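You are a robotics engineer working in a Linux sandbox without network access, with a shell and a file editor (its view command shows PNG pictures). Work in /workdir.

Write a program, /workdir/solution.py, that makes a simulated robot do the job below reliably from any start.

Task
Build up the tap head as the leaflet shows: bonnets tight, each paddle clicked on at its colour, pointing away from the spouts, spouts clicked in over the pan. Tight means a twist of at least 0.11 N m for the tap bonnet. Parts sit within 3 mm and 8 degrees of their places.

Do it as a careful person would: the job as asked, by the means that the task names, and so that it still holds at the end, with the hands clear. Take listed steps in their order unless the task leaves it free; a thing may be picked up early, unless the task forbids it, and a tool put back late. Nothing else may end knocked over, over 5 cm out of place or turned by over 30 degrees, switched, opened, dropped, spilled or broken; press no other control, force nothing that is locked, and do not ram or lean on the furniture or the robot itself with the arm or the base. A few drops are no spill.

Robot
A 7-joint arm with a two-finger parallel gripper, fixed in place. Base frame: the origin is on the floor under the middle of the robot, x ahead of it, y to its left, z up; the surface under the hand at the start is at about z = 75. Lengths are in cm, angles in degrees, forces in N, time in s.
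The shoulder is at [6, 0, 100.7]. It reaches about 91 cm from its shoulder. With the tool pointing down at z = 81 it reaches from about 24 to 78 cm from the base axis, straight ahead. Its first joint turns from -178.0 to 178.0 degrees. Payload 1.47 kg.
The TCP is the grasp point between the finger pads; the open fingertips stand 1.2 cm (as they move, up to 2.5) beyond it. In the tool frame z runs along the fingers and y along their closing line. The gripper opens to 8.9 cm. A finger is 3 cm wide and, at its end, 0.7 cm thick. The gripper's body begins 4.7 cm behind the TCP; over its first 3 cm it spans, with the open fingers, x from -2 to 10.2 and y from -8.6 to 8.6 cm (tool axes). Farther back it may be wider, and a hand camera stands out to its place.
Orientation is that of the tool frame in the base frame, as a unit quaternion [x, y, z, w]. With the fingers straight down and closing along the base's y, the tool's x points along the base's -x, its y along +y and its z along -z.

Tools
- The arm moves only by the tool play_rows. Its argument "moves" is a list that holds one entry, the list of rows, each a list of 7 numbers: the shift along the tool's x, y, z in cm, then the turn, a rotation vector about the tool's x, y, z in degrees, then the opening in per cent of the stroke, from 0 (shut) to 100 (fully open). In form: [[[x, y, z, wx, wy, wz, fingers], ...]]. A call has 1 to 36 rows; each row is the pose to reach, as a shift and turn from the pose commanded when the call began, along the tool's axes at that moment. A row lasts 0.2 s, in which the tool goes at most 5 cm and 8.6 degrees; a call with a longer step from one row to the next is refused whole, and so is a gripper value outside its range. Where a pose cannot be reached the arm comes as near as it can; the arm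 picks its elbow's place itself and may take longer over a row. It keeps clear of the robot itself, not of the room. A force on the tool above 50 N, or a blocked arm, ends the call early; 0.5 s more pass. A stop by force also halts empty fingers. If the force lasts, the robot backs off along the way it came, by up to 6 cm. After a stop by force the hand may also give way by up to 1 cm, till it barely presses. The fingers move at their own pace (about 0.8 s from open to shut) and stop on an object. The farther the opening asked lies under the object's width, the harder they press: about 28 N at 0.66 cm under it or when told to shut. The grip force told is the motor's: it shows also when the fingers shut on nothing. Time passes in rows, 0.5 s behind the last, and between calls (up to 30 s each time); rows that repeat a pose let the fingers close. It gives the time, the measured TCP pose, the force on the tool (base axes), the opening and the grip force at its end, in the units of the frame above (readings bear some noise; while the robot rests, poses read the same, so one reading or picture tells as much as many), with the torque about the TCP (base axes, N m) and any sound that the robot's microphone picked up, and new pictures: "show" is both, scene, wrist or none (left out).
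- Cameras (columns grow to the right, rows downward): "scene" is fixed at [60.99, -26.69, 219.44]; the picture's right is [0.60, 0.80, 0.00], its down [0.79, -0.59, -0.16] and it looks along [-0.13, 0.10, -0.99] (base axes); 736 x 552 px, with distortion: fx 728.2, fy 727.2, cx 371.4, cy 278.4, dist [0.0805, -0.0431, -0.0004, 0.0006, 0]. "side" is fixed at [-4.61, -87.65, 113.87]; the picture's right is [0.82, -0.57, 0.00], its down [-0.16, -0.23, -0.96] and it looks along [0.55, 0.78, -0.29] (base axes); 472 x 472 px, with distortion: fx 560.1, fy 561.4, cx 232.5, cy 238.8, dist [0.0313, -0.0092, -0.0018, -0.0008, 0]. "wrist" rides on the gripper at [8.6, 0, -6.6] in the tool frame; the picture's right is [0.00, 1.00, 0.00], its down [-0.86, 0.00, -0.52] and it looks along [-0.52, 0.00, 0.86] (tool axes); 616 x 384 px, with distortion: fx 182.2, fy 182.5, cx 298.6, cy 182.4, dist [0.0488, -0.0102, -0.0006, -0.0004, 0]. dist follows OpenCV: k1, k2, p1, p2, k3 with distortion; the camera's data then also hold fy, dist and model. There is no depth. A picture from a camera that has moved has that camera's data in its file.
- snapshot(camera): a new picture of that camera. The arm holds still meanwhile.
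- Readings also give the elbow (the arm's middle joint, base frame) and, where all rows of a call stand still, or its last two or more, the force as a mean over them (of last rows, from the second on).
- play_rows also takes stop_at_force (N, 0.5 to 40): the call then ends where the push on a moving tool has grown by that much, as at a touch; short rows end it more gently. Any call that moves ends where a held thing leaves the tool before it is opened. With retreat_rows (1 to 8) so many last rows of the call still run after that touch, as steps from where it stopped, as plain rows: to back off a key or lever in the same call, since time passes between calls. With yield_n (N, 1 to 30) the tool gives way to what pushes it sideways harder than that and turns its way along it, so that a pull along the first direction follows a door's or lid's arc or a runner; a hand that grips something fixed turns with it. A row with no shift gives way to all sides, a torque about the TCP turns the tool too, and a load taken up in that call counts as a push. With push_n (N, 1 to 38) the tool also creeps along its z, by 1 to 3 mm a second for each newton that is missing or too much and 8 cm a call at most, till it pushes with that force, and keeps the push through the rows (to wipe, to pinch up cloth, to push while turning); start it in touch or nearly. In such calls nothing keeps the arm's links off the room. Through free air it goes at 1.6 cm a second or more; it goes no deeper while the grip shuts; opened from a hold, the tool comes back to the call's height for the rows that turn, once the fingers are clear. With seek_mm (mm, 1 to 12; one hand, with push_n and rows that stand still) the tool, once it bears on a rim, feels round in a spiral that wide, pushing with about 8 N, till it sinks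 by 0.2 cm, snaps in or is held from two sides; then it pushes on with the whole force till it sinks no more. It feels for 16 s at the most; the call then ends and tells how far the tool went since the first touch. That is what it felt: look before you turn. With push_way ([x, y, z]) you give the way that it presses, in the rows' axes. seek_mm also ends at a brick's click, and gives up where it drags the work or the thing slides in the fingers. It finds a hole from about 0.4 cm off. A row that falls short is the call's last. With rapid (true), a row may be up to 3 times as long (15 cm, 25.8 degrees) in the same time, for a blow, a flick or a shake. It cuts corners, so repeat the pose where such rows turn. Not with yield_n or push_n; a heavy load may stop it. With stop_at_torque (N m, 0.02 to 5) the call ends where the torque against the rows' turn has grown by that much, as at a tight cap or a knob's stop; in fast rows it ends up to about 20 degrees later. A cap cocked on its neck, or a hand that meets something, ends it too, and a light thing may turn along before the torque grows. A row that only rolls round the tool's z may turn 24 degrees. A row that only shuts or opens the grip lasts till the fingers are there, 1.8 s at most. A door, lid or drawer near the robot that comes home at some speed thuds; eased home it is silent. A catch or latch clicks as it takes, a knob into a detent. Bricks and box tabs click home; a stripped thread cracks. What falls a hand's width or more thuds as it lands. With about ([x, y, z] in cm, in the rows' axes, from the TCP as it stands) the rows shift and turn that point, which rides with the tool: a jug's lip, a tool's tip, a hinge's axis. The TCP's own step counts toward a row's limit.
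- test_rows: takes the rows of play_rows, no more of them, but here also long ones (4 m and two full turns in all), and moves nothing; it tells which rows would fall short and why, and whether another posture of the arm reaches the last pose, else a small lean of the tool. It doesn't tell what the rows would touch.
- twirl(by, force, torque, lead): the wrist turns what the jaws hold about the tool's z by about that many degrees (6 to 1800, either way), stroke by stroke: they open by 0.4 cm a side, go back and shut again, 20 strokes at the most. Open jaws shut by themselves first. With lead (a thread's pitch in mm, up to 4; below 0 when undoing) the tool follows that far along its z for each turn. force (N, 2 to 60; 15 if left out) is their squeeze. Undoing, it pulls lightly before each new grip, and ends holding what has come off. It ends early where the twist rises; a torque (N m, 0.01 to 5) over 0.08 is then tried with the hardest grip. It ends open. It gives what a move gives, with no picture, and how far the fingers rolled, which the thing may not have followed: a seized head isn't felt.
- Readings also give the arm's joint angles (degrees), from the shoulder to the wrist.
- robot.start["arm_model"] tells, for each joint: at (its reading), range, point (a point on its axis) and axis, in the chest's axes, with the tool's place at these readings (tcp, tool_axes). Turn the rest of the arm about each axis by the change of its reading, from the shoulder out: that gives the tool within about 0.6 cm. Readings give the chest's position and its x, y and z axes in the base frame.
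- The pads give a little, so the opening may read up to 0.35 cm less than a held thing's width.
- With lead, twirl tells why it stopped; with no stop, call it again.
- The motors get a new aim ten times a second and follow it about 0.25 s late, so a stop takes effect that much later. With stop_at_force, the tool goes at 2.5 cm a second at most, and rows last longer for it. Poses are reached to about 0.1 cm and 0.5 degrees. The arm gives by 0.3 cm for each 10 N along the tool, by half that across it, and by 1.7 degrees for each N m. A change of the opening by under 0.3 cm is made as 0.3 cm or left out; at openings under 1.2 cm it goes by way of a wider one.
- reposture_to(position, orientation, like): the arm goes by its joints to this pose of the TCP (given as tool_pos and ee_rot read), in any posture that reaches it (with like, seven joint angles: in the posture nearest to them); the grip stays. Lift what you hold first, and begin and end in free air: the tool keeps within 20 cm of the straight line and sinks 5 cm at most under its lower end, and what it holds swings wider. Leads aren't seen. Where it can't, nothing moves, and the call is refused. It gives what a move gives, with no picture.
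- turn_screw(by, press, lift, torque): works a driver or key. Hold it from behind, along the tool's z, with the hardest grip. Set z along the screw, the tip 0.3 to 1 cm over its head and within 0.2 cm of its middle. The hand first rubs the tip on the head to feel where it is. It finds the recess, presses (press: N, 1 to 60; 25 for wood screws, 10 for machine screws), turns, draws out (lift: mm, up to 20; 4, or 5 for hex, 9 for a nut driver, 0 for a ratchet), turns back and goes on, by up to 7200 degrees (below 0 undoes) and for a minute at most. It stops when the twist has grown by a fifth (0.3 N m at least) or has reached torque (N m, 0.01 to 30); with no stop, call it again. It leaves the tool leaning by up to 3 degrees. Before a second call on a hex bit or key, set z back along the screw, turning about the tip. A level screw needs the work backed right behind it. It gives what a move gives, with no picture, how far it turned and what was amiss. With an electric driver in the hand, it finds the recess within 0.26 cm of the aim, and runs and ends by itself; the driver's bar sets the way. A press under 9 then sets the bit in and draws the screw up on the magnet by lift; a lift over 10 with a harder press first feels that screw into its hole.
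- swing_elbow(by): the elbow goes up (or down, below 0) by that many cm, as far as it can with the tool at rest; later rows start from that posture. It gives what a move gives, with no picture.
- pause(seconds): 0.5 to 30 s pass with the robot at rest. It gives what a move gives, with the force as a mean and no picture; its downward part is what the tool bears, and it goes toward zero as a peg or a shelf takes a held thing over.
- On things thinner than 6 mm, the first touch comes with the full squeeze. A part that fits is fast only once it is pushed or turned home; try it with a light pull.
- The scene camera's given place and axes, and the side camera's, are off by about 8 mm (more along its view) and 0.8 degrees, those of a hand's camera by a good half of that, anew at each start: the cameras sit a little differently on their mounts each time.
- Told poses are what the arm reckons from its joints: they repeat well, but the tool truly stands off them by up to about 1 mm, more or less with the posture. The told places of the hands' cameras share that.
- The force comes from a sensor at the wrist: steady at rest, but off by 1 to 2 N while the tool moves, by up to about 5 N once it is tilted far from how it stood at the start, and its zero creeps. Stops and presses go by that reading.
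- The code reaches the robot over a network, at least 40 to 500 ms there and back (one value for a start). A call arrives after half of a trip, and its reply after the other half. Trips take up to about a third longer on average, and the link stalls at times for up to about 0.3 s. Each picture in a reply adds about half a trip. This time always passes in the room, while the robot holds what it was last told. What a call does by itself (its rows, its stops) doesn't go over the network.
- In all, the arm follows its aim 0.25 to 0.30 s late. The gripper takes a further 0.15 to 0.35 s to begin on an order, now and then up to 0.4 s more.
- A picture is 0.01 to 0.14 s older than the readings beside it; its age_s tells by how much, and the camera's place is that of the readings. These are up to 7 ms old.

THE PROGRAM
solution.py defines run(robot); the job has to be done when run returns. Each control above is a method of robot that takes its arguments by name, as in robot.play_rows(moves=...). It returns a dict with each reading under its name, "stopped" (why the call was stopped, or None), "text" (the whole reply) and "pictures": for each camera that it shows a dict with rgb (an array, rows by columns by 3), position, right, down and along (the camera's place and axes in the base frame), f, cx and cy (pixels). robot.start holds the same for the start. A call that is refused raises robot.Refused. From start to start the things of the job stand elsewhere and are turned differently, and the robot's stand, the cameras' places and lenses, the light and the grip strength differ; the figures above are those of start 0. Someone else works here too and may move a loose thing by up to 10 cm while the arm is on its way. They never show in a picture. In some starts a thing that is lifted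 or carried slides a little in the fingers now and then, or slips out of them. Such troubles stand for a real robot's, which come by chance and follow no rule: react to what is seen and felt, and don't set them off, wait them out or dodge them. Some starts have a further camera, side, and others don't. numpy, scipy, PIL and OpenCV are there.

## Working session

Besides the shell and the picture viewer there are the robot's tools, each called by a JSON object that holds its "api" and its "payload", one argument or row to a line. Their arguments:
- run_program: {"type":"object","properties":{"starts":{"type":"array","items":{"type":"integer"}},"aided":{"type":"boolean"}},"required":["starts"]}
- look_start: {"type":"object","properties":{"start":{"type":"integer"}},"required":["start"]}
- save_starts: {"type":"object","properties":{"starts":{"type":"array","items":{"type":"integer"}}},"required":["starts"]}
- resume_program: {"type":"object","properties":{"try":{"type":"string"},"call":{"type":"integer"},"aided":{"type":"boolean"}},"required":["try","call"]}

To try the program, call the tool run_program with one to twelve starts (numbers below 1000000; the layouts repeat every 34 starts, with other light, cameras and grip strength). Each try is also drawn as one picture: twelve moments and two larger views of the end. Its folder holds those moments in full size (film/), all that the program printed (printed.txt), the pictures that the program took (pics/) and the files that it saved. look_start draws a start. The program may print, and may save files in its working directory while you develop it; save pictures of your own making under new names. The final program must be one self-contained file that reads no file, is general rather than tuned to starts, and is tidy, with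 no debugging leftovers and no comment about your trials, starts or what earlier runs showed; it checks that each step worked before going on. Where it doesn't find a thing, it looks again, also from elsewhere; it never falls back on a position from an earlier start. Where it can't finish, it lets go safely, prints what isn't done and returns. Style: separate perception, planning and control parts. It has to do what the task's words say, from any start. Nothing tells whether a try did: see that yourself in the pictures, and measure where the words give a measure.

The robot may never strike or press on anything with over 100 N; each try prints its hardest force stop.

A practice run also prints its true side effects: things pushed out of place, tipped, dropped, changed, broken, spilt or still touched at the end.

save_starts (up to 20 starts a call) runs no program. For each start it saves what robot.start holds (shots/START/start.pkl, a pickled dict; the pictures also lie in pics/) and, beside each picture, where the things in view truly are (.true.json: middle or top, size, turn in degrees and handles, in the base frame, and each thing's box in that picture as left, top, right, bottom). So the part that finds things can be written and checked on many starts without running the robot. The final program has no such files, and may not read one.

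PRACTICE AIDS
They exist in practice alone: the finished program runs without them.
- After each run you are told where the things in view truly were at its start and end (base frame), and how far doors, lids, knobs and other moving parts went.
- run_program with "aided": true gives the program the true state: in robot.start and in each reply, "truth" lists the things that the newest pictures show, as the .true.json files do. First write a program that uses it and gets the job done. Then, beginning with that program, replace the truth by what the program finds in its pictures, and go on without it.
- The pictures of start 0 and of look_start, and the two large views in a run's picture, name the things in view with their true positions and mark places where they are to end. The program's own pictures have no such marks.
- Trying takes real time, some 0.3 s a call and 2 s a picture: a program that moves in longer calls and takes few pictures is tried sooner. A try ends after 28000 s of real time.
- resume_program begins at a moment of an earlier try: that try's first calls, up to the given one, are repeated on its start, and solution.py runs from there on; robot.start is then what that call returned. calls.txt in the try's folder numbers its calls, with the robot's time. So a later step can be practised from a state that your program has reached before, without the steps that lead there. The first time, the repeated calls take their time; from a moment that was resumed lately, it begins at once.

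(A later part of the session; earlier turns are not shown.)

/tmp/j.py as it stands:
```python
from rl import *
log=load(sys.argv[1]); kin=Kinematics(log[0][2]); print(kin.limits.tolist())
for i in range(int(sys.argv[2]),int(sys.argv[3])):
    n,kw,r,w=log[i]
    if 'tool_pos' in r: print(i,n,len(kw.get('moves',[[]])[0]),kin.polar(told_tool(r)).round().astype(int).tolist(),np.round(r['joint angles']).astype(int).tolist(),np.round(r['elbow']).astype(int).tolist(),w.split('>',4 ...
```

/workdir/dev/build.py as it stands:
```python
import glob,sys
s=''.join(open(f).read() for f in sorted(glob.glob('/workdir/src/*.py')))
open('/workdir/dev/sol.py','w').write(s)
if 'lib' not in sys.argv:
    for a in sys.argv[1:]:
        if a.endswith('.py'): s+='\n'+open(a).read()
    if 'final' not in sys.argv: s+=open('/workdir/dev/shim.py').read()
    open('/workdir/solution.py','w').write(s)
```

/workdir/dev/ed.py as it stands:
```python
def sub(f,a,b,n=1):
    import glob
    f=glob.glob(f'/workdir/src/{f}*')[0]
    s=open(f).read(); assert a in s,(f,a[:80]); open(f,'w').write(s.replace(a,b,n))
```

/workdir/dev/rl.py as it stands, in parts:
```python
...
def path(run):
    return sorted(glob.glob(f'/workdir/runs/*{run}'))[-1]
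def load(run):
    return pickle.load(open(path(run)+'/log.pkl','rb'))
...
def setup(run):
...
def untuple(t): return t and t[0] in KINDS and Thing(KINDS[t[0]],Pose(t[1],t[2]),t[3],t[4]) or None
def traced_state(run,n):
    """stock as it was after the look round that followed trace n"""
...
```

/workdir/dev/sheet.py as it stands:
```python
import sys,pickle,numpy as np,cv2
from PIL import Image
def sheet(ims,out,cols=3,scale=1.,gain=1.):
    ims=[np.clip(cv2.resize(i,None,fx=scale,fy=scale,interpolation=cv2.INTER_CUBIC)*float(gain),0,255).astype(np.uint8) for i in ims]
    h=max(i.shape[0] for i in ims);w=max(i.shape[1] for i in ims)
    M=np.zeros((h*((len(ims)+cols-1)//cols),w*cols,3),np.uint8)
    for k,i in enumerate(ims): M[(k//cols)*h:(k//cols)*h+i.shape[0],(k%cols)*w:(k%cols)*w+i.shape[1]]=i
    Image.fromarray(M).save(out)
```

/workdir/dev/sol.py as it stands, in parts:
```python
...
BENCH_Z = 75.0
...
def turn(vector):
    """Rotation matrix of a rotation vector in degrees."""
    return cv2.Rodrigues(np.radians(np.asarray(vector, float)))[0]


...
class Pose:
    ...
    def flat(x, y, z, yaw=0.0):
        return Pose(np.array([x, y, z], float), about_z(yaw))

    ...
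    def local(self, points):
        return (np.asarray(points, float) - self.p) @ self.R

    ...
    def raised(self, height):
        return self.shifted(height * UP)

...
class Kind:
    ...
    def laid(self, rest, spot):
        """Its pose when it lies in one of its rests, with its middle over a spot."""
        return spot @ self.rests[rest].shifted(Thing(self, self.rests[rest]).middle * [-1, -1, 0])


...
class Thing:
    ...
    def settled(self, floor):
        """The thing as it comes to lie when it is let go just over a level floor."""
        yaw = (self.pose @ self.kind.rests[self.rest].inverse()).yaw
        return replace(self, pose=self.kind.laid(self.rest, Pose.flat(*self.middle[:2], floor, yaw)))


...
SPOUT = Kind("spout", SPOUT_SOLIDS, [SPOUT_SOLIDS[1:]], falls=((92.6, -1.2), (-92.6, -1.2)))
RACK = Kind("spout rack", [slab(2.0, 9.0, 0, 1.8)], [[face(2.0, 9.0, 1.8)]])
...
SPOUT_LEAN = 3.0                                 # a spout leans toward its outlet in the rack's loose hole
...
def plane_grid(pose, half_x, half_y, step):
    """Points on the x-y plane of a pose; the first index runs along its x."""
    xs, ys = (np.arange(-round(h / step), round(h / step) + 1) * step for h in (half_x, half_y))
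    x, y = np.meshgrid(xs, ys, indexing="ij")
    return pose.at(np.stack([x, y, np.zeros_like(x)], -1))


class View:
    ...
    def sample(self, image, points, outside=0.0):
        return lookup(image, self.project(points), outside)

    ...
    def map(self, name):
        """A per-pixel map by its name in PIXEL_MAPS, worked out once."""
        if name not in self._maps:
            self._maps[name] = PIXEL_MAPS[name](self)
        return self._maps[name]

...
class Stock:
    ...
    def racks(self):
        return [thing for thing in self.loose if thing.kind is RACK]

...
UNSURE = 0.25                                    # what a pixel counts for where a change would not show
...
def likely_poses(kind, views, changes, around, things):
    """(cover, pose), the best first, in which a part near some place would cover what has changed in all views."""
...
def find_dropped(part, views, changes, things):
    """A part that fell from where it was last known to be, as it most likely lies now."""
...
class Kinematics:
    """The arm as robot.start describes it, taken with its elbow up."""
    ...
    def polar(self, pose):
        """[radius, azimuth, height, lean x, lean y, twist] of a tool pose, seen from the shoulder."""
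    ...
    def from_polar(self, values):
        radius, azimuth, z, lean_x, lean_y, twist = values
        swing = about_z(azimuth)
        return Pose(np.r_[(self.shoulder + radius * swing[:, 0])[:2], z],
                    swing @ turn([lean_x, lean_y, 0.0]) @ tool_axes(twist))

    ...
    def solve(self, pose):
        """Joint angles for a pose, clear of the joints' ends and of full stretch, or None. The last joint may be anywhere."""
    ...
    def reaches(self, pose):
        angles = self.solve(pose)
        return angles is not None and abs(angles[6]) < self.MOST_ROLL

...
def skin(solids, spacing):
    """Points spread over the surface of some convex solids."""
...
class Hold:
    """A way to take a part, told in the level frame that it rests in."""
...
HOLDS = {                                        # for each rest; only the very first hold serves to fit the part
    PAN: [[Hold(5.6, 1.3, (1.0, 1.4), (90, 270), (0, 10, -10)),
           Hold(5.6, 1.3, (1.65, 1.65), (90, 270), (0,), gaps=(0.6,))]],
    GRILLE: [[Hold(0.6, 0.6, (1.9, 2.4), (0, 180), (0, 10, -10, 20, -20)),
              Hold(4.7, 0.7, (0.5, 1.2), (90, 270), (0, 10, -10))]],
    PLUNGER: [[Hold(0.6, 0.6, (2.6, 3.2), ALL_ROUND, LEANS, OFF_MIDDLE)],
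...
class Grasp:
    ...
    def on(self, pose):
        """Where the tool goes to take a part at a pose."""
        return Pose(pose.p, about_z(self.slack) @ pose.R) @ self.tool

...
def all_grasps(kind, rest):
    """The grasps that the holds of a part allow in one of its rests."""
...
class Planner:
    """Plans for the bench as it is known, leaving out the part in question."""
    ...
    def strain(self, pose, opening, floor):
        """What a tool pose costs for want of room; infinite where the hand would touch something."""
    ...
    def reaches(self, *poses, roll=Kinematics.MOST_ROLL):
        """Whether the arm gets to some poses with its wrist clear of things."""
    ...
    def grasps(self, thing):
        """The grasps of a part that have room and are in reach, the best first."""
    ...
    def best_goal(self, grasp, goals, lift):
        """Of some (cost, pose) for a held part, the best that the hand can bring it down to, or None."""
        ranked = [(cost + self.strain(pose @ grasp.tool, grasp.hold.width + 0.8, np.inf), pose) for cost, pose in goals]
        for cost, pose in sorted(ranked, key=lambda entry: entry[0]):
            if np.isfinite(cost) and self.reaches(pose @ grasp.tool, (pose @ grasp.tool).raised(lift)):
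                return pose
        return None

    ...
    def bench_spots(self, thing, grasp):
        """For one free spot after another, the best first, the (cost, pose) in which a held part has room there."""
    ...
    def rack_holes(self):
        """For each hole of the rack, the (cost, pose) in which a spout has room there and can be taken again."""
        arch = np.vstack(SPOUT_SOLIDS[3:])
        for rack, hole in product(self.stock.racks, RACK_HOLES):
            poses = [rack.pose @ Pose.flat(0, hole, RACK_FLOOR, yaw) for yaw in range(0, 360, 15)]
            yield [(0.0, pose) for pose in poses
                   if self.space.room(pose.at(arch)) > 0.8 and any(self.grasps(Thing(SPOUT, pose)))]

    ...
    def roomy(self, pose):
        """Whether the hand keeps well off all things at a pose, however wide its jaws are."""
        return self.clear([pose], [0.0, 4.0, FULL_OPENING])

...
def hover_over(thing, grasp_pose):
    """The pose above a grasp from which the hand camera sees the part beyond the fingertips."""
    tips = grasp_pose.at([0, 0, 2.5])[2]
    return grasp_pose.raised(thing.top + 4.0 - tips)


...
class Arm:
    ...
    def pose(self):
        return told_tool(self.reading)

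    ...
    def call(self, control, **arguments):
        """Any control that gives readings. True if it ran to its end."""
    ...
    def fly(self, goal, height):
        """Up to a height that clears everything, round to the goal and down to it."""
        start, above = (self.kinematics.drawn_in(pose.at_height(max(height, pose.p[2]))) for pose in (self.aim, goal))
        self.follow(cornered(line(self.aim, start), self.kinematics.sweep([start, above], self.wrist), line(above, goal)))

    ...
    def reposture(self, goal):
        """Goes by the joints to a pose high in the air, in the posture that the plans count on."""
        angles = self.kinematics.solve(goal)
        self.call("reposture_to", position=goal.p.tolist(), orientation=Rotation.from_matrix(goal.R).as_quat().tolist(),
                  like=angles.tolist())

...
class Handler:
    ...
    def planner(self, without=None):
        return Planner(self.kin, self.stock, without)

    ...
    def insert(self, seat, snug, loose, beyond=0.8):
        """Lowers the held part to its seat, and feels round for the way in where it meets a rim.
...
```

```bash
cd /workdir && for s in 194 196 199 197 198; do echo == $s; awk '/fitting the spout/{f=1} f' runs/029_start$s/out.txt | grep -E "While|traced|took|seek|met|Error" | sed 's/While fitting the spout of the//; s/array//; s/  */ /g' | cut -c1-130; done
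```

```text
== 194
[114] took spout 0 0 1.01 28.4 [ 46. 26. 82. 3. -0. 269.]
[122] red valve: INJECTED drop at [-11. -18. 13.]
[133] traced spout [47. 21. 85.] -> (([51.6, 20.4, 76.8]), 100, 0.41) true ([50.5, 19.9, 76.6], 97)
[162] took spout 1 5 0.0 22.0 [ 48. 20. 78. 15. -7. 172.]
[162] red valve: the spout was not gripped well
[173] traced spout [51. 20. 77.] -> (([51. , 20.4, 76.8]), 100, 0.42) true ([50.2, 20.0, 76.6], 95)
[202] took spout 1 2 1.61 21.6 [ 49. 29. 79. 0. 0. 122.]
[221] took spout 1 1 1.01 28.0 [ 36. 27. 78. 53. 12. 283.]
[229] seek [-0.17 0.15 -0.36] stopped in row 4: it sank and bears again, or is held from two sides; 
[241] took spout 0 0 1.01 28.1 [ 46. 27. 82. -0. 0. 238.]
[264] took spout 0 0 1.01 27.9 [ 58. 26. 82. 3. -0. 268.]
[273] yellow valve: INJECTED drop at [ -2. -10. 17.]
[284] traced spout [47. 33. 89.] -> (([44.2, 13.9, 75.8]), 92, 0.38) true ([53.9, 21.4, 79.3], 3)
[314] took spout 2 2 1.61 25.5 [ 43. 16. 78. -2. 3. 102.]
[333] took spout 2 1 1.01 28.2 [ 36. 42. 78. -54. 10. 79.]
[352] took spout 0 0 1.01 28.0 [ 59. 27. 82. 0. 0. 332.]
[361] seek [0.01 0.02 0.14] stopped in row 4: it sank and bears again, or is held from two sides; 
[376] took spout 0 0 1.01 28.4 [ 52. 26. 82. 3. 0. 274.]
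[385] blue valve: INJECTED drop at [ -6. -16. 13.]
[396] traced spout [50. 26. 85.] -> (([51.5, 28.6, 75.8]), 89, 0.4) true ([51.1, 28.0, 75.8], 83)
[420] blue valve: the spout cannot be got at
[430] traced spout [52. 29. 76.] -> (([51.7, 28.4, 75.8]), 82, 0.41) true ([51.1, 28.0, 75.8], 83)
[459] took spout 2 2 1.61 26.3 [ 56. 32. 78. 5. -0. 116.]
[478] took spout 2 1 1.01 27.6 [ 36. 40. 78. -54. 10. 79.]
[486] seek [-0.07 -0.01 -0.3 ] stopped in row 4: it sank and bears again, or is held from two sides; 
[498] took spout 0 0 1.01 27.9 [ 59. 27. 82. 0. 0. 331.]
[504] blue valve: the rack came up with the spout
[538] took spout 0 0 1.01 27.9 [ 60. 26. 82. 1. 3. 333.]
[548] seek [-0.22 0.02 0.1 ] stopped in row 4: it sank and bears again, or is held from two sides; 
== 196
[101] took spout 0 0 1.01 27.3 [ 63. -19. 82. 3. 1. 281.]
[110] red valve: INJECTED drop at [ 1. -16. 17.]
[122] traced spout [ 65. -16. 89.] -> (([ 54.3, -34.9, 76.4]), 71, 0.43) true ([59.5, -21.8, 79.3], 3)
[154] took spout 2 2 1.57 23.4 [ 59. -32. 78. -0. 0. 221.]
[172] took spout 2 2 1.61 22.2 [ 46. -31. 78. 0. -0. 83.]
[190] took spout 2 1 1.01 27.4 [ 40. -9. 78. -54. 7. 82.]
[198] seek [-0.01 0.05 -0.14] None
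[201] red valve: no free way for the arm
[233] took spout 0 0 1.01 28.0 [ 64. -19. 82. 1. 3. 345.]
[243] seek [-0.01 0.06 0.11] stopped in row 4: it sank and bears again, or is held from two sides; 
[258] took spout 0 0 1.01 28.3 [ 51. -22. 82. 3. 1. 287.]
[267] yellow valve: INJECTED drop at [-6. -6. 13.]
[278] traced spout [58. -5. 85.] -> (([54.9, -4.4, 78.4]), 95, 0.46) true ([54.5, -4.6, 78.2], 93)
[307] took spout 2 2 1.61 23.7 [ 51. -3. 80. 0. -3. 156.]
[326] took spout 2 1 1.01 28.3 [ 39. 3. 78. -61. 8. 82.]
[334] seek [0.14 0.46 0.03] stopped in row 4: it sank and bears again, or is held from two sides; 
[346] took spout 0 0 1.01 27.4 [ 64. -18. 82. 0. -0. 352.]
[356] seek [0.27 0.28 0.16] None
[371] took spout 0 0 1.01 28.1 [ 57. -21. 82. 3. 1. 285.]
[380] blue valve: INJECTED drop at [ -5. -10. 13.]
[391] traced spout [59. -9. 85.] -> (([ 54.5, -10. , 77.6]), 92, 0.44) true ([53.9, -10.3, 77.4], 88)
[420] took spout 2 2 1.61 22.3 [ 52. -10. 80. 2. 1. 153.]
[440] took spout 2 2 1.61 23.0 [ 40. -14. 78. 0. -0. 259.]
[458] took spout 2 1 1.01 27.5 [ 39. -3. 78. -61. 8. 82.]
[465] seek [-0.08 -0.08 0.07] stopped in row 4: it sank and bears again, or is held from two sides; 
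[468] blue valve: no free way for the arm
[500] took spout 0 0 1.01 27.9 [ 61. -19. 82. 1. -3. 206.]
[510] seek [-0. 0.01 0.05] stopped in row 4: it sank and bears again, or is held from two sides; 
== 199
[111] took spout 0 0 1.01 27.8 [ 49. -21. 82. 3. 1. 300.]
[120] red valve: INJECTED drop at [-5. 8. 12.]
[132] traced spout [49. 14. 84.] -> (([26.8, 8.5, 75.8]), 92, 0.4) true ([27.9, 8.4, 75.7], 93)
[164] took spout 1 2 1.61 22.2 [ 21. 27. 78. -2. 15. 191.]
[184] took spout 1 1 1.01 27.8 [ 35. -33. 78. 54. -9. 261.]
[204] took spout 0 0 1.01 28.2 [ 49. -20. 83. 0. 0. 325.]
[213] seek [ 0.35 0.09 -0.24] stopped in row 4: it sank and bears again, or is held from two sides; 
[228] took spout 0 0 1.01 28.0 [ 60. -16. 82. 3. 1. 290.]
[237] yellow valve: INJECTED drop at [ 0. -6. 17.]
[248] traced spout [54. -1. 89.] -> (([53.8, -2. , 79.9]), 92, 0.25) true ([57.8, -18.6, 79.3], 3)
[278] took spout 0 0 1.01 27.3 [ 54. -18. 82. 3. 1. 294.]
[294] blue valve: no spout is in sight
[304] traced spout [54. -1. 89.] -> (([53.7, -1.7, 79.9]), 92, 0.27) true ([48.6, 6.0, 81.6], 0)
[334] took spout 2 4 1.4 28.2 [44. -1. 82. 0. 0. 65.]
[355] took spout 2 1 1.01 27.4 [ 35. -19. 78. -48. -27. 119.]
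[373] took spout 0 0 1.01 28.0 [ 58. -15. 83. 0. -0. 202.]
[382] seek [0.06 0.03 0.11] stopped in row 4: it sank and bears again, or is held from two sides; 
== 197
[180] took spout 0 0 1.01 27.0 [ 41. -25. 82. 3. 2. 302.]
[189] red valve: INJECTED drop at [ -6. -10. 13.]
[200] traced spout [48. -6. 85.] -> (([42. , -4.4, 77.5]), 121, 0.44) true ([42.4, -4.6, 77.2], 121)
[230] took spout 2 2 1.6 24.2 [ 37. -2. 80. 0. 1. 201.]
[249] took spout 2 1 1.01 26.9 [ 36. -33. 78. -54. 7. 83.]
[256] seek [-0.15 0.01 -0.34] stopped in row 4: it sank and bears again, or is held from two sides; 
[269] took spout 0 0 1.01 26.9 [ 39. -23. 83. 0. -0. 148.]
[275] red valve: the rack came up with the spout
[307] took spout 0 0 1.01 26.9 [ 39. -23. 82. -2. -3. 149.]
[317] seek [-0.11 0.26 -0.12] None
[332] took spout 0 0 1.01 26.5 [ 51. -18. 82. 3. 1. 298.]
[341] yellow valve: INJECTED drop at [-3. -6. 17.]
[352] traced spout [51. -1. 89.] -> (([52.1, -0.3, 81.4]), 49, 0.13) true ([48.6, 14.5, 81.6], 0)
[382] took spout 0 0 1.01 27.2 [ 46. -21. 82. 3. 2. 303.]
[392] seek [-0.04 -0. 0.02] stopped in row 4: it sank and bears again, or is held from two sides; 
[399] blue valve: no spout is in sight
[409] traced spout [51. -1. 89.] -> (([ 53.7, -13.8, 77.5]), 53, 0.24) true ([48.6, 6.0, 81.6], 0)
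[431] blue valve: no spout is in sight
[441] traced spout [51. -1. 89.] -> (([ 52.6, -10.3, 79.5]), 151, 0.16) true ([48.6, 6.0, 81.6], 0)
[463] blue valve: no spout is in sight
[473] traced spout [51. -1. 89.] -> (([ 29.8, -16.4, 75.9]), 93, 0.39) true ([48.6, 6.0, 81.6], 0)
[502] took spout 1 1 1.01 27.0 [ 31. -35. 78. 54. 7. 278.]
[506] blue valve: reposture_to was refused: it found no way there; nothing moved
[508] blue valve: reposture_to was refused: it found no way there; nothing moved
== 198
[97] took spout 0 0 1.0 23.4 [ 47. -12. 82. 3. -0. 267.]
[106] red valve: INJECTED drop at [ -6. -14. 13.]
[117] traced spout [54. 0. 85.] -> (([42.7, -0.3, 75.8]), 92, 0.45) true ([43.4, -1.0, 75.7], 93)
[146] took spout 1 2 1.6 22.2 [ 34. -2. 78. 0. 0. 235.]
[165] took spout 1 1 1.0 23.5 [ 36. -17. 78. 54. 10. 281.]
[172] seek [ 0.11 0.15 -0.33] stopped in row 4: it sank and bears again, or is held from two sides; 
[184] took spout 0 0 1.0 24.0 [ 47. -11. 82. -0. -0. 233.]
[207] took spout 0 0 1.0 23.7 [ 59. -13. 82. 3. -0. 266.]
[215] yellow valve: INJECTED drop at [ 3. -28. 17.]
[226] traced spout [ 63. -14. 89.] -> (([ 65. , -14.8, 75.8]), 92, 0.46) true ([57.1, -13.1, 79.3], 3)
[257] took spout 1 3 1.6 23.9 [ 64. -16. 78. 1. 2. 71.]
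[276] took spout 1 1 1.0 23.5 [ 36. -17. 78. 54. 7. 278.]
[280] yellow valve: reposture_to was refused: it found no way there; nothing moved
[282] yellow valve: reposture_to was refused: it found no way there; nothing moved
[284] yellow valve: reposture_to was refused: it found no way there; nothing moved
[286] yellow valve: reposture_to was refused: it found no way there; nothing moved
[289] blue valve: reposture_to was refused: it found no way there; nothing moved
[291] blue valve: reposture_to was refused: it found no way there; nothing moved
[293] blue valve: reposture_to was refused: it found no way there; nothing moved
[295] blue valve: reposture_to was refused: it found no way there; nothing moved
[297] blue valve: reposture_to was refused: it found no way there; nothing moved
```

```bash
cd /workdir && for s in 195; do echo == $s; awk '/fitting the spout/{f=1} f' runs/029_start$s/out.txt | grep -E "While|traced|took|seek|met|Error|seen" | sed 's/While fitting the spout of the//; s/array//; s/  */ /g' | cut -c1-110 | head -90; done; dev/py /tmp/j.py 029_start198 270 283; dev/py /tmp/j.py 029_start197 498 509
```

```text
== 195
[91] seen spout 0.45 [-0.01 -0.06] [52.12 22.26 75.52]
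[94] seen spout 0.5 [0.01 0.04] [52.13 22.3 75.52]
[97] took spout 0 0 1.0 22.7 [ 52. 25. 82. 2. 2. 312.]
[105] red valve: INJECTED drop at [ -7. -21. 13.]
[116] traced spout [54. 23. 85.] -> (([64.7, 14. , 75.8]), 92, 0.47) true ([64.3, 13.7, 75.7], 93)
[141] seen spout 0.41 [0.03 0.07] [68.18 10.65 75.9 ]
[144] seen spout 0.42 [0.11 0.06] [68.29 10.71 75.9 ]
[146] took spout 2 2 1.6 18.9 [63. 11. 78. 0. -0. 96.]
[160] seen spout 0.41 [-0. 0.01] [63.98 14.3 75.9 ]
[163] seen spout 0.41 [-0.02 -0.02] [63.95 14.28 75.9 ]
[165] took spout 2 2 1.6 19.5 [60. 16. 78. 0. -0. 84.]
[178] seen spout 0.44 [ 0.01 -0. ] [64. 17.39 75.9 ]
[181] seen spout 0.44 [-0. -0.02] [63.99 17.37 75.9 ]
[183] took spout 2 2 1.6 20.9 [ 60. 18. 78. 0. -0. 106.]
[196] seen spout 0.41 [0.06 0.01] [61.15 14.64 75.9 ]
[199] seen spout 0.43 [-0.03 -0.01] [61.13 14.63 75.9 ]
[201] took spout 2 2 1.6 20.1 [58. 17. 78. 0. -0. 65.]
[214] seen spout 0.42 [0.01 0.02] [64. 14.62 75.9 ]
[217] seen spout 0.42 [-0.02 -0.03] [63.97 14.58 75.9 ]
[219] took spout 2 2 1.6 20.4 [60. 16. 78. 0. -0. 86.]
[233] seen spout 0.47 [0.02 0.03] [59.99 16.51 75.9 ]
[236] seen spout 0.46 [ 0.03 -0.05] [60.02 16.46 75.9 ]
[238] took spout 2 2 1.6 19.6 [ 58. 16. 78. -0. -0. 148.]
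[249] red valve: no grasp fits the spout
[276] seen spout 0.44 [0.14 0.05] [63.91 14.92 75.9 ]
[279] seen spout 0.45 [-0.02 -0.01] [63.89 14.91 75.9 ]
[281] took spout 2 2 1.6 18.1 [ 61. 16. 78. -0. -0. 225.]
[294] seen spout 0.44 [ 0.02 -0.01] [59.95 16.41 75.9 ]
[297] seen spout 0.45 [-0.04 0.05] [59.9 16.46 75.9 ]
[299] took spout 2 2 1.6 17.8 [ 58. 17. 78. -0. -0. 167.]
[312] seen spout 0.43 [0.08 0.03] [63.91 14.92 75.9 ]
[315] seen spout 0.45 [-0. -0.] [63.9 14.92 75.9 ]
[317] took spout 2 2 1.6 18.5 [ 61. 16. 78. -0. -0. 226.]
[330] seen spout 0.44 [-0.01 0.03] [59.87 16.38 75.9 ]
[333] seen spout 0.45 [-0.03 0.05] [59.84 16.43 75.9 ]
[335] took spout 2 2 1.6 20.6 [ 58. 17. 78. -0. -0. 167.]
[348] seen spout 0.43 [-0.01 -0.01] [63.88 14.88 75.9 ]
[351] seen spout 0.45 [-0.02 -0.01] [63.87 14.87 75.9 ]
[353] took spout 2 2 1.6 20.1 [ 61. 16. 78. -0. -0. 225.]
[366] seen spout 0.44 [-0.02 0. ] [60.01 16.33 75.9 ]
[369] seen spout 0.45 [-0.06 0.1 ] [59.95 16.43 75.9 ]
[371] took spout 2 2 1.6 17.8 [ 58. 17. 78. -0. -0. 168.]
[382] red valve: no grasp fits the spout
[408] seen spout 0.44 [-0.04 0. ] [63.93 14.88 75.9 ]
[411] seen spout 0.45 [-0.02 -0.01] [63.91 14.87 75.9 ]
[413] took spout 2 2 1.6 21.2 [ 61. 16. 78. -0. -0. 226.]
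[426] seen spout 0.44 [-0.01 0.03] [59.93 16.35 75.9 ]
[429] seen spout 0.46 [-0.01 0.02] [59.93 16.37 75.9 ]
[431] took spout 2 2 1.6 20.9 [ 58. 16. 78. -0. -0. 167.]
[444] seen spout 0.44 [0. 0.01] [64.08 17.9 75.9 ]
[447] seen spout 0.45 [-0. 0.02] [64.08 17.92 75.9 ]
[449] took spout 2 2 1.6 17.7 [ 63. 17. 78. -0. -0. 167.]
[462] seen spout 0.43 [-0.05 0. ] [63.87 14.78 75.9 ]
[465] seen spout 0.45 [ 0.01 -0. ] [63.88 14.78 75.9 ]
[467] took spout 2 2 1.6 18.7 [ 61. 16. 78. -0. -0. 225.]
[480] seen spout 0.44 [-0.05 0.03] [59.94 16.31 75.9 ]
[483] seen spout 0.46 [-0.02 0.02] [59.92 16.33 75.9 ]
[485] took spout 2 2 1.6 19.8 [ 58. 16. 78. -0. -0. 168.]
[498] seen spout 0.45 [-0.06 0.05] [64.16 17.89 75.9 ]
[501] seen spout 0.46 [0.01 0.01] [64.17 17.89 75.9 ]
[503] took spout 2 2 1.6 20.4 [ 63. 17. 78. -0. -0. 167.]
[514] red valve: no grasp fits the spout
[540] seen spout 0.43 [-0.04 0. ] [63.93 14.8 75.9 ]
[543] seen spout 0.45 [-0.01 0. ] [63.93 14.8 75.9 ]
[545] took spout 2 2 1.6 18.8 [ 61. 16. 78. -0. -0. 226.]
[558] seen spout 0.44 [ 0.01 -0.01] [59.99 16.38 75.9 ]
[561] seen spout 0.45 [-0.02 0.03] [59.97 16.41 75.9 ]
[563] took spout 2 2 1.6 19.4 [ 58. 16. 78. -0. -0. 168.]
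[576] seen spout 0.43 [-0.03 -0.02] [63.94 14.85 75.9 ]
[579] seen spout 0.45 [-0.02 -0.01] [63.92 14.84 75.9 ]
[581] took spout 2 2 1.6 20.7 [ 61. 16. 78. -0. -0. 226.]
[594] seen spout 0.44 [0.03 0. ] [60. 16.41 75.9 ]
[597] seen spout 0.46 [-0.04 0.03] [59.96 16.44 75.9 ]
[599] took spout 2 2 1.6 21.8 [ 58. 17. 78. -0. -0. 168.]
[612] seen spout 0.43 [-0.05 -0.03] [63.85 14.87 75.9 ]
[615] seen spout 0.44 [-0.01 -0.01] [63.84 14.86 75.9 ]
[617] took spout 2 2 1.6 18.3 [ 61. 16. 78. -0. -0. 225.]
[630] seen spout 0.43 [-0.02 -0. ] [59.87 16.37 75.9 ]
[633] seen spout 0.45 [-0.02 0.03] [59.85 16.41 75.9 ]
[635] took spout 2 2 1.6 18.3 [ 58. 17. 78. -0. -0. 167.]
[646] red valve: no grasp fits the spout
[650] seen spout 0.43 [0.08 0.03] [63.9 14.92 75.9 ]
[653] seen spout 0.45 [-0.01 0. ] [63.89 14.92 75.9 ]
[655] took spout 2 2 1.6 20.1 [ 61. 16. 78. -0. -0. 225.]
[661] yellow valve: INJECTED drop at [ -4. -34. 7.]
[673] traced spout [64. 19. 80.] -> (([70.3, 17.7, 75.8]), 92, 0.5) true ([70.9, 18.2, 75.7], 93)
[697] seen spout 0.48 [ 0.16 -0.03] [72.13 13.54 75.9 ]
[700] seen spout 0.49 [-0.03 -0. ] [72.1 13.54 75.9 ]
[702] took spout 1 2 1.6 17.2 [ 66. 13. 78. 0. 0. 126.]
[715] seen spout 0.44 [0.04 0.01] [65.61 15.95 75.9 ]
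[[-175.0, 175.0], [-116.0, 118.0], [-175.0, 175.0], [-3.0, 181.0], [-175.0, 175.0], [-95.0, 178.0], [-175.0, 175.0]]
270 play_rows 8 [30, -5, 81, -5, -2, 118] [12, -18, -17, 164, -18, 32, 78] [2, -2, 130] ect>look_at>look_down>travel>follow>play>call
272 play_rows 3 [30, -5, 81, -5, -2, 118] [12, -18, -17, 164, -18, 32, 78] [2, -2, 130] tch>move_aside>take>travel>set_grip>play>call
273 play_rows 24 [36, -17, 82, 55, 7, 278] [66, -55, -107, 134, -5, 58, -113] [0, -25, 116] fetch>move_aside>take>travel>follow>play>call
275 play_rows 15 [36, -17, 78, 54, 7, 278] [71, -58, -114, 133, -8, 53, -115] [2, -26, 115] _aside>take>close_in>feel><genexpr>>play>call
276 play_rows 3 [36, -17, 78, 54, 7, 278] [71, -57, -114, 133, -8, 53, -115] [2, -26, 115] fetch>move_aside>take>grip>set_grip>play>call
277 play_rows 4 [36, -17, 80, 54, 7, 278] [69, -56, -111, 133, -6, 55, -114] [1, -25, 116] t>fetch>move_aside>take>move>follow>play>call
278 play_rows 2 [36, -17, 83, 54, 7, 278] [65, -54, -105, 134, -4, 58, -112] [0, -24, 117] t>fetch>move_aside>take>move>follow>play>call
279 swing_elbow 0 [36, -17, 83, 54, 7, 278] [99, -20, -140, 131, 35, 69, -144] [12, -13, 127] y>travel>untangle>fly>follow>raise_elbow>call
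280 play_rows 22 [42, -17, 109, 0, 0, 180] [81, 34, -119, 107, 29, 91, -26] [13, 13, 126] ng>carry>travel>untangle>fly>follow>play>call
281 play_rows 3 [42, -17, 112, 0, 0, 180] [80, 32, -120, 102, 28, 95, -24] [13, 12, 127] free_the_hand>rise>follow>play>call
282 play_rows 2 [42, -17, 109, 0, 0, 180] [81, 34, -119, 107, 29, 91, -26] [13, 14, 126] ng>carry>travel>untangle>fly>follow>play>call
[[-175.0, 175.0], [-116.0, 118.0], [-175.0, 175.0], [-3.0, 181.0], [-175.0, 175.0], [-95.0, 178.0], [-175.0, 175.0]]
498 play_rows 3 [25, -20, 81, -5, -2, 115] [-13, -30, -6, 174, -14, 35, 78] [-4, 2, 129] tch>move_aside>take>travel>set_grip>play>call
499 play_rows 24 [31, -35, 82, 54, 8, 278] [35, -61, -102, 142, -16, 59, -107] [-12, -19, 114] fetch>move_aside>take>travel>follow>play>call
501 play_rows 15 [31, -35, 78, 54, 8, 278] [40, -63, -110, 141, -19, 55, -110] [-11, -21, 112] _aside>take>close_in>feel><genexpr>>play>call
502 play_rows 3 [31, -35, 78, 54, 7, 278] [40, -63, -110, 141, -19, 55, -110] [-11, -21, 112] fetch>move_aside>take>grip>set_grip>play>call
503 play_rows 4 [31, -35, 80, 54, 8, 279] [38, -62, -106, 142, -18, 57, -108] [-12, -20, 113] t>fetch>move_aside>take>move>follow>play>call
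504 play_rows 2 [31, -35, 83, 54, 8, 279] [34, -61, -100, 142, -15, 61, -107] [-13, -19, 114] t>fetch>move_aside>take>move>follow>play>call
505 swing_elbow 0 [31, -35, 83, 54, 8, 279] [106, -10, -170, 140, 41, 75, -155] [10, -9, 129] y>travel>untangle>fly>follow>raise_elbow>call
506 play_rows 23 [42, -35, 109, 0, 0, 180] [66, 32, -120, 108, 27, 89, -24] [15, 10, 127] ng>carry>travel>untangle>fly>follow>play>call
507 play_rows 3 [42, -35, 112, 0, 0, 181] [64, 30, -120, 102, 26, 94, -24] [15, 9, 127] free_the_hand>rise>follow>play>call
508 play_rows 2 [42, -35, 109, 0, 0, 181] [66, 32, -120, 108, 28, 90, -25] [16, 10, 127] ng>carry>travel>untangle>fly>follow>play>call
```

```bash
cd /workdir && cat dev/why.py dev/traces.py; cat > /tmp/s.py <<'E'
from rl import *
st,kin,found,wit,vs,d=traced_state('029_start195',116)
print([(t.name,st.head.pose.local(t.middle).round().tolist()) for t in st.loose if t.kind in(RACK,SPOUT)],kin.polar(st.racks[0].pose).round())
P=Planner(kin,st,found)
for rest in (1,2):
  for g in all_grasps(SPOUT,rest):
    k=HOLDS[SPOUT][rest].index(g.hold)
    if k<2 and g.opening>g.hold.width+1:
        n=[]
        for goals in P.rack_holes():
            ok=[round(kin.polar(p@g.tool)[5]) for c,p in goals if P.best_goal(g,[(c,p)],6.0)]
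            n.append((len(goals),sum(np.isfinite(P.strain(p@g.tool,g.hold.width+.8,np.inf)) for c,p in goals),len(ok)))
        print(rest,k,round(g.cost,1),g.rest[2].round(2),n)
# where are tipping grasps feasible on a free bench
for k in (0,1):
  for r in (36,42,48,54,60):
    row=''
    for yaw in range(0,360,20):
        t=Thing(SPOUT,SPOUT.laid(2,Pose.flat(6+r,0,75,yaw)))
        row+='#' if any(kin.reaches(g.on(t.pose)) and kin.reaches(hover_over(t,g.on(t.pose))) for g in all_grasps(SPOUT,2) if g.hold is HOLDS[SPOUT][2][k]) else '.'
    print(k,r,row)
E
dev/py /tmp/s.py
```

```text
from rl import *
from collections import Counter
for a in sys.argv[1:]:
    run,n=a.split(':'); st,kin,f,wit,vs,d=traced_state(run,int(n))
    print(run,n,f.name,f.rest,st.head.pose.local(f.middle).round(1),'bottom',round(f.bottom,2),'up',f.pose.R[2].round(2),'r',np.linalg.norm((f.middle-kin.shoulder)[:2]).round())
    pl=Planner(kin,st,f); c=Counter()
    for g in grasps_of(f):
        pose=g.on(f.pose)
        if not kin.may_reach(pose): c['mayreach',g.hold.width]+=1; continue
        tips = pose.at(face(1.5, g.hold.width / 2, fingertip_reach(g.hold.width)))[:, 2].min()
        s=pl.strain(pose,g.opening,tips+.3)
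        if not np.isfinite(s): c['strain',g.hold.width]+=1; continue
        if not pl.reaches(pose,hover_over(f,pose)): c['reach',g.hold.width]+=1; continue
        c['ok',g.hold.width]+=1
    print('  ',dict(c))
    for g in islice(pl.grasps(f),3): print('  ',g.hold.width,round(g.cost,1), pl.free_goal(f,g) is not None, 'tips',round(g.rest[2,2],1))
"""offline evaluation of find_dropped on recorded traces"""
from rl import *
import os,time
from multiprocessing import Pool
def one(run):
    log,vs,rig,head=setup(run); out=[]; done=[]
    for f in sorted(glob.glob(path(run)+'/trace_*.pkl')):
        d=pickle.load(open(f,'rb')); part=untuple(d['part']); wit=[v for v in vs if v.i in d['snaps']]
        if len(wit)<2 or (only and only not in part.kind.name): continue
        things=[t for t in map(untuple,d['things']) if t]
        t0=time.time(); found=find_dropped(part,wit,[c.astype(np.float32)/255 for c in d['changes']],things); t0=time.time()-t0
        T=[t for v in wit for t in v.truth or [] if part.kind.name in t['name'] and part.colour in t['name']]
        t=min(T,key=lambda t:np.linalg.norm(t['centre']-(found or part).middle),default=None)
        tilt=found and round(float(np.degrees(np.arccos(min(1,found.pose.R[2,2])))))
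        out.append(f"{run[-3:]} {f[-8:-4]} {part.name:8s} "+(f"err {(found.middle-t['centre']).round(1)} tilt {tilt}/{t['tilt']} sup {found.support:.2f} bottom {found.bottom-t['foot_top_z'][0]:.1f} {t0:.0f}s" if found and t else f"{found and found.middle.round(1)} {t and t['centre']}"))
        for v in wit: v.forget()
    return out
only=os.environ.get('ONLY','')
if __name__=='__main__':
    runs=[os.path.basename(p) for a in sys.argv[1:] for p in sorted(glob.glob(f'/workdir/runs/{a}*'))]
    for o in Pool(4).imap(one,runs): print('\n'.join(o)) if o else 0
[('spout', [-5.0, -37.0, 1.0]), ('spout rack', [-2.0, -20.0, 1.0]), ('spout', [4.0, -21.0, 4.0]), ('spout', [-1.0, -23.0, 4.0])] [ 56.  30.  75.   0.   0. 304.]
1 0 0.0 [-0.    0.05  1.  ] [(0, 0, 0), (0, 0, 0), (19, np.int64(0), 0)]
1 1 4.0 [0.   0.05 1.  ] [(0, 0, 0), (0, 0, 0), (19, np.int64(11), 7)]
1 1 4.5 [0.   0.17 0.99] [(0, 0, 0), (0, 0, 0), (19, np.int64(9), 5)]
2 0 0.0 [-0.   -0.05  1.  ] [(0, 0, 0), (0, 0, 0), (19, np.int64(0), 0)]
2 1 4.0 [ 0.   -0.05  1.  ] [(0, 0, 0), (0, 0, 0), (19, np.int64(10), 6)]
2 1 4.5 [ 0.   -0.17  0.99] [(0, 0, 0), (0, 0, 0), (19, np.int64(10), 6)]
0 36 ###.....##########
0 42 ###.....##########
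0 48 ###....###########
0 54 ####...###########
0 60 #####.############
1 36 ###....#####...###
1 42 ###....######..###
1 48 ###....######..###
1 54 ###....#####.....#
1 60 ###....####.......
```

```bash
cd /workdir && dev/py /tmp/j.py 029_start196 193 204;  dev/py /tmp/j.py 029_start196 462 470; grep -A3 "^\[201\]" runs/029_start196/out.txt | head
```

```text
[[-175.0, 175.0], [-116.0, 118.0], [-175.0, 175.0], [-3.0, 181.0], [-175.0, 175.0], [-95.0, 178.0], [-175.0, 175.0]]
193 play_rows 28 [62, -16, 88, -37, 13, 236] [-4, 54, 0, 54, -32, 94, -39] [33, -2, 114] _down>_dropping>carry>travel>follow>play>call
194 play_rows 6 [64, -17, 83, -35, 14, 248] [-6, 64, 2, 45, -32, 94, -52] [34, -3, 109] _down>_dropping>carry>travel>follow>play>call
196 play_rows 2 [64, -16, 83, -35, 14, 248] [-5, 64, 2, 44, -32, 95, -52] [35, -3, 109] e_aside>set_down>insert>move>follow>play>call
197 play_rows 26 [64, -17, 81, -35, 14, 249] [-6, 66, 2, 44, -32, 93, -52] [35, -3, 108] side>set_down>insert>feel><genexpr>>play>call
198 play_rows 4 [64, -16, 80, -35, 13, 249] [-5, 66, 1, 46, -32, 91, -51] [35, -3, 108] ch>move_aside>set_down>insert>press>play>call
199 play_rows 3 [64, -16, 80, -35, 13, 249] [-5, 66, 1, 46, -32, 91, -51] [35, -3, 108] move_aside>set_down>let_go>set_grip>play>call
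200 play_rows 5 [64, -15, 82, -35, 14, 249] [-4, 67, 1, 40, -31, 95, -53] [35, -2, 107] e_aside>set_down>let_go>move>follow>play>call
201 play_rows 3 [64, -15, 86, -35, 14, 249] [-3, 68, 0, 33, -31, 101, -57] [35, -1, 107] e_aside>set_down>let_go>rise>follow>play>call
202 play_rows 3 [64, -15, 86, -35, 14, 249] [-3, 68, 0, 33, -31, 101, -57] [35, -1, 107] free_the_hand>let_go>set_grip>play>call
203 play_rows 3 [64, -15, 89, -35, 14, 249] [-2, 70, -4, 24, -28, 106, -61] [35, -1, 106] free_the_hand>let_go>rise>follow>play>call
[[-175.0, 175.0], [-116.0, 118.0], [-175.0, 175.0], [-3.0, 181.0], [-175.0, 175.0], [-95.0, 178.0], [-175.0, 175.0]]
463 play_rows 2 [64, -20, 83, 27, 14, 117] [-25, 61, -9, 47, 32, 93, 47] [31, -13, 110] e_aside>set_down>insert>move>follow>play>call
464 play_rows 26 [64, -20, 82, 27, 14, 117] [-25, 62, -9, 49, 32, 91, 46] [31, -13, 110] side>set_down>insert>feel><genexpr>>play>call
465 play_rows 4 [64, -20, 80, 28, 14, 117] [-25, 63, -8, 49, 32, 90, 46] [31, -13, 110] ch>move_aside>set_down>insert>press>play>call
466 play_rows 3 [64, -20, 80, 28, 14, 117] [-25, 63, -8, 49, 32, 90, 46] [31, -13, 110] move_aside>set_down>let_go>set_grip>play>call
467 play_rows 5 [64, -21, 83, 28, 15, 119] [-28, 66, -8, 39, 31, 96, 48] [31, -14, 108] e_aside>set_down>let_go>move>follow>play>call
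468 play_rows 3 [64, -21, 87, 27, 15, 119] [-28, 66, -7, 32, 31, 102, 51] [31, -14, 108] e_aside>set_down>let_go>rise>follow>play>call
469 play_rows 3 [64, -21, 87, 28, 15, 119] [-28, 66, -7, 32, 31, 102, 51] [31, -14, 108] free_the_hand>let_go>set_grip>play>call
[201] While fitting the spout of the red valve: no free way for the arm
[225]   fitted spout 0.15 [0. 0. 0.] -20.9
[227]   seen spout 0.44 [ 0.05 -0.11] [ 65.78 -19.77  75.5 ]
[230]   seen spout 0.48 [-0.03  0.02] [ 65.74 -19.75  75.5 ]
```

```bash
cd /workdir && cat > /tmp/s.py <<'E'
from rl import *
for run in ('029_start198','028_start186','029_start195'):
  kin=Kinematics(load(run)[0][2])
  for z in (104,109,115):
    print(run,z,[(r,(kin.solve(kin.from_polar([r,0,z,0,0,180]))[[1,3]]).round().tolist()) for r in (42,46,50,52,54)])
E
dev/py /tmp/s.py; grep -n "reposture_to" runs/029_start198/calls.txt | head -3; sed -n 1,3p runs/029_start198/calls.txt | cut -c1-150; sed -n 278,281p runs/029_start198/calls.txt | cut -c1-100
```

```text
029_start198 104 [(42, [-11.0, 117.0]), (46, [-4.0, 109.0]), (50, [4.0, 100.0]), (52, [8.0, 95.0]), (54, [12.0, 90.0])]
029_start198 109 [(42, [-11.0, 109.0]), (46, [-4.0, 101.0]), (50, [4.0, 91.0]), (52, [9.0, 86.0]), (54, [13.0, 80.0])]
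029_start198 115 [(42, [-9.0, 97.0]), (46, [-1.0, 88.0]), (50, [7.0, 78.0]), (52, [12.0, 72.0]), (54, [17.0, 65.0])]
028_start186 104 [(42, [-11.0, 117.0]), (46, [-4.0, 109.0]), (50, [4.0, 100.0]), (52, [8.0, 95.0]), (54, [12.0, 90.0])]
028_start186 109 [(42, [-11.0, 109.0]), (46, [-4.0, 101.0]), (50, [4.0, 91.0]), (52, [9.0, 86.0]), (54, [13.0, 81.0])]
028_start186 115 [(42, [-9.0, 97.0]), (46, [-1.0, 88.0]), (50, [7.0, 78.0]), (52, [12.0, 72.0]), (54, [17.0, 65.0])]
029_start195 104 [(42, [-11.0, 117.0]), (46, [-4.0, 109.0]), (50, [4.0, 100.0]), (52, [8.0, 95.0]), (54, [12.0, 90.0])]
029_start195 109 [(42, [-11.0, 109.0]), (46, [-3.0, 101.0]), (50, [5.0, 91.0]), (52, [9.0, 86.0]), (54, [13.0, 80.0])]
029_start195 115 [(42, [-9.0, 97.0]), (46, [-1.0, 88.0]), (50, [7.0, 78.0]), (52, [12.0, 72.0]), (54, [17.0, 65.0])]
2:2 3.8 s reposture_to
1 0.1 s snapshot
2 3.8 s reposture_to
3 6.0 s play_rows
278 503.3 s play_rows
279 504.9 s swing_elbow
280 509.9 s play_rows
281 511.2 s play_rows
```

```bash
cd /workdir && cat > /tmp/e.py <<'E'
from ed import sub
sub('50','''    def home(self, azimuth):
        """A tool pose in the free air high over the bench."""
        return self.from_polar([42.0, azimuth,''','''    def aloft(self, radius, azimuth):
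        """A tool pose in the free air high over the bench."""
        return self.from_polar([radius, azimuth,''')
sub('80','self.kin.home(facing)','self.kin.aloft(42.0, facing)')
sub('70','''        """Brings the arm back into the posture that the plans count on, if it has wandered from that."""
        for _ in range(8 * self.tangled):
            home = self.kinematics.home(self.kinematics.polar(self.pose)[1])
            with suppress(Trouble):
                self.fly(home, BENCH_Z + 27)
            if self.pose.p[2] > BENCH_Z + 24:
                return self.reposture(home)
''','''        """Brings a tangled arm back into its usual posture.

        It goes to where the upper arm can stand upright, since there the shoulder unwinds with the tool nearly still.
        """
        for _ in range(5 if self.tangled else 0):
            goal = self.kinematics.aloft(48.0, self.kinematics.polar(self.pose)[1])
            with suppress(Trouble):
                self.fly(goal, BENCH_Z + 27)
            with suppress(Trouble):
                self.call("swing_elbow", by=25)
                if self.pose.p[2] > BENCH_Z + 24:
                    return self.reposture(goal)
''')
sub('80','if height > 2 and planner.roomy(path[-1]):','if height > 2 and planner.roomy(path[-1]) and planner.reaches(path[-1], roll=np.inf):')
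sub('55','''    """By its collar or its leg, to stand it up; or by its collar or its arch, to lay it down elsewhere."""
    return [Hold(1.6, 1.0, (0.07, 0.25), (90 * side,), (-17,), (1.5,), at=(0, 0, 4.0), tip_to=73),
            Hold(1.0,''','''    """By its leg, to stand it up; or by its collar or its arch, to lay it down elsewhere."""
    return [Hold(1.0,''')
sub('55','''    def best_goal(self, grasp, goals, lift):
        """Of some (cost, pose) for a held part, the best that the hand can bring it down to, or None."""''',
'''    def best_goal(self, grasp, goals, suits=lambda pose: True):
        """Of some (cost, pose) for a held part, the best that suits and that the hand can bring it down to, or None."""''')
sub('55','(pose @ grasp.tool).raised(lift)):','(pose @ grasp.tool).raised(6.0)) and suits(pose):')
sub('55','self.best_goal(grasp, goals, 6.0)\n            if goal','self.best_goal(grasp, goals)\n            if goal')
sub('55','''        """A pose in which a held part can be set down, or None."""
        places = self.rack_holes() if thing.kind is SPOUT and grasp.rest[2, 2] > 0.5 else self.bench_spots(thing, grasp)
        return next(filter(None, (self.best_goal(grasp, goals, 6.0) for goals in islice(places, 20))), None)
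''','''        """A pose in which a held part can be set down, or None. One that is to lie must then be easy to stand up."""
        def suits(pose):
            lying = Thing(thing.kind, pose).settled(BENCH_Z)
            return lying.upright or any(other.hold.tip_to for other in islice(self.grasps(lying), 1))

        places = self.rack_holes() if thing.kind is SPOUT and grasp.rest[2, 2] > 0.5 else self.bench_spots(thing, grasp)
        return next(filter(None, (self.best_goal(grasp, goals, suits) for goals in islice(places, 40))), None)
''')
sub('80','''            self.insert(seat, 0.5, 0.95)
''','''            self.insert(seat, 0.4, 0.95)
            thing.pose = pose @ SPOUT_LEAN
''')
sub('05','''SPOUT_LEAN = 3.0                                 # a spout leans toward its outlet in the rack's loose hole''',
'''SPOUT_LEAN = Pose(np.zeros(3), turn([0, -3, 0]))    # a spout leans toward its outlet in the rack's loose hole''')
sub('30','''RACK_FLOOR, yaw) @ Pose(np.zeros(3), turn([0, -SPOUT_LEAN, 0]))
                   for yaw''','''RACK_FLOOR, yaw) @ SPOUT_LEAN for yaw''')
# wider traces
sub('05','''    witnesses: list''','''    searches: int = 0                            # how often it has been sought in vain since
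    witnesses: list''')
sub('30','reach = 4 + part.kind.size','reach = 4 + part.kind.size + 6 * (part.searches % 4)')
sub('33','places = plane_grid(Pose.flat(*around), 24, 24, 0.4)','places = plane_grid(Pose.flat(*around), 2.5 * spread + 4, 2.5 * spread + 4, 0.4)')
sub('33','axis=1) / 8) + 1e-12','axis=1) / spread) + 1e-12')
sub('33','def likely_poses(kind, views, changes, around, things):','def likely_poses(kind, views, changes, around, spread, things):')
sub('33','part.middle, things):','part.middle, 14 if part.searches else 9, things):')
sub('80','''        if found and found.support > self.LEAST_SUPPORT[part.kind]:
            self.stock.missing.remove(part)
            self.stock.loose.append(found)
''','''        part.searches += 1
        if found and found.support > self.LEAST_SUPPORT[part.kind]:
            self.stock.missing.remove(part)
            self.stock.loose.append(replace(found, searches=0))
''')
E
dev/py /tmp/e.py; python dev/build.py lib; grep -n "best_goal\|SPOUT_LEAN" src/* dev/*.py | grep -v sol.py | cut -c1-120
cat > /tmp/s.py <<'E'
from rl import *
import time
from multiprocessing import Pool
def one(f):
    run=f.split('/')[-2]; log,vs,rig,head=setup(run)
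    d=pickle.load(open(f,'rb')); part=untuple(d['part']); wit=[v for v in vs if v.i in d['snaps']]
    if len(wit)<2 or part.kind is not SPOUT: return ''
    things=[t for t in map(untuple,d['things']) if t]; ch=[c.astype(np.float32)/255 for c in d['changes']]; part.searches=1
    found=find_dropped(part,wit,ch,things)
    cover=np.mean([v.sample(c,skin(found.solids,.5),UNSURE) for v,c in zip(wit,ch)])
    return f"{run[-3:]}:{f[-8:-4]} {head.pose.local(found.middle).round().astype(int).tolist()} s{found.support:.2f} c{cover:.2f}"
if __name__=='__main__':
    fs=[f for f in sorted(glob.glob('/workdir/runs/029_start19[4-9]/trace_*.pkl')+glob.glob('/workdir/runs/028_start189/trace_*.pkl'))]
    print(' | '.join(filter(None,Pool(2).map(one,fs))))
E
time dev/py /tmp/s.py
```

```text
src/05_kinds.py:114:SPOUT_LEAN = Pose(np.zeros(3), turn([0, -3, 0]))    # a spout leans toward its outlet in the rack's 
src/30_bench.py:233:        guesses = [rack.pose @ Pose.flat(0, hole, RACK_FLOOR, yaw) @ SPOUT_LEAN for yaw in range(0, 
src/55_plan.py:226:    def best_goal(self, grasp, goals, suits=lambda pose: True):
src/55_plan.py:239:            goal = grasp.fits and self.best_goal(grasp, goals)
src/55_plan.py:256:        return next(filter(None, (self.best_goal(grasp, goals, suits) for goals in islice(places, 40)
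src/80_job.py:285:            thing.pose = pose @ SPOUT_LEAN
189:0433 [-13, -19, 1] s0.43 c0.85 | 189:0624 [-8, -20, 2] s0.41 c0.82 | 189:0695 [0, -22, 2] s0.42 c0.91 | 194:0133 [-10, -23, 2] s0.40 c0.87 | 194:0173 [-10, -23, 2] s0.42 c0.86 | 194:0284 [-20, -23, 1] s0.48 c0.39 | 194:0396 [-4, -17, 1] s0.40 c0.86 | 194:0430 [-4, -17, 1] s0.41 c0.88 | 195:0116 [-5, -37, 1] s0.47 c0.93 | 195:0673 [2, -38, 1] s0.50 c0.92 | 195:0752 [-4, -20, 3] s0.43 c0.59 | 195:0804 [-5, -35, 1] s0.48 c0.90 | 195:1096 [5, -33, 1] s0.50 c0.91 | 195:1132 [-4, -35, 1] s0.47 c0.94 | 196:0122 [-11, -36, 1] s0.43 c0.61 | 196:0278 [-11, -5, 3] s0.46 c0.88 | 196:0391 [-11, -11, 3] s0.44 c0.84 | 197:0200 [-14, -10, 2] s0.44 c0.77 | 197:0352 [-3, -6, 6] s0.13 c0.00 | 197:0409 [-3, -17, 4] s0.18 c0.56 | 197:0441 [-3, -17, 4] s0.16 c0.54 | 197:0473 [-26, -23, 1] s0.39 c0.44 | 198:0117 [-18, -16, 1] s0.45 c0.77 | 198:0226 [4, -31, 1] s0.46 c0.82 | 199:0132 [-29, 3, 1] s0.41 c0.61 | 199:0248 [-2, -8, 5] s0.25 c0.62 | 199:0304 [-2, -8, 5] s0.27 c0.57
real	3m4.822s
user	5m55.699s
sys	0m4.612s
```

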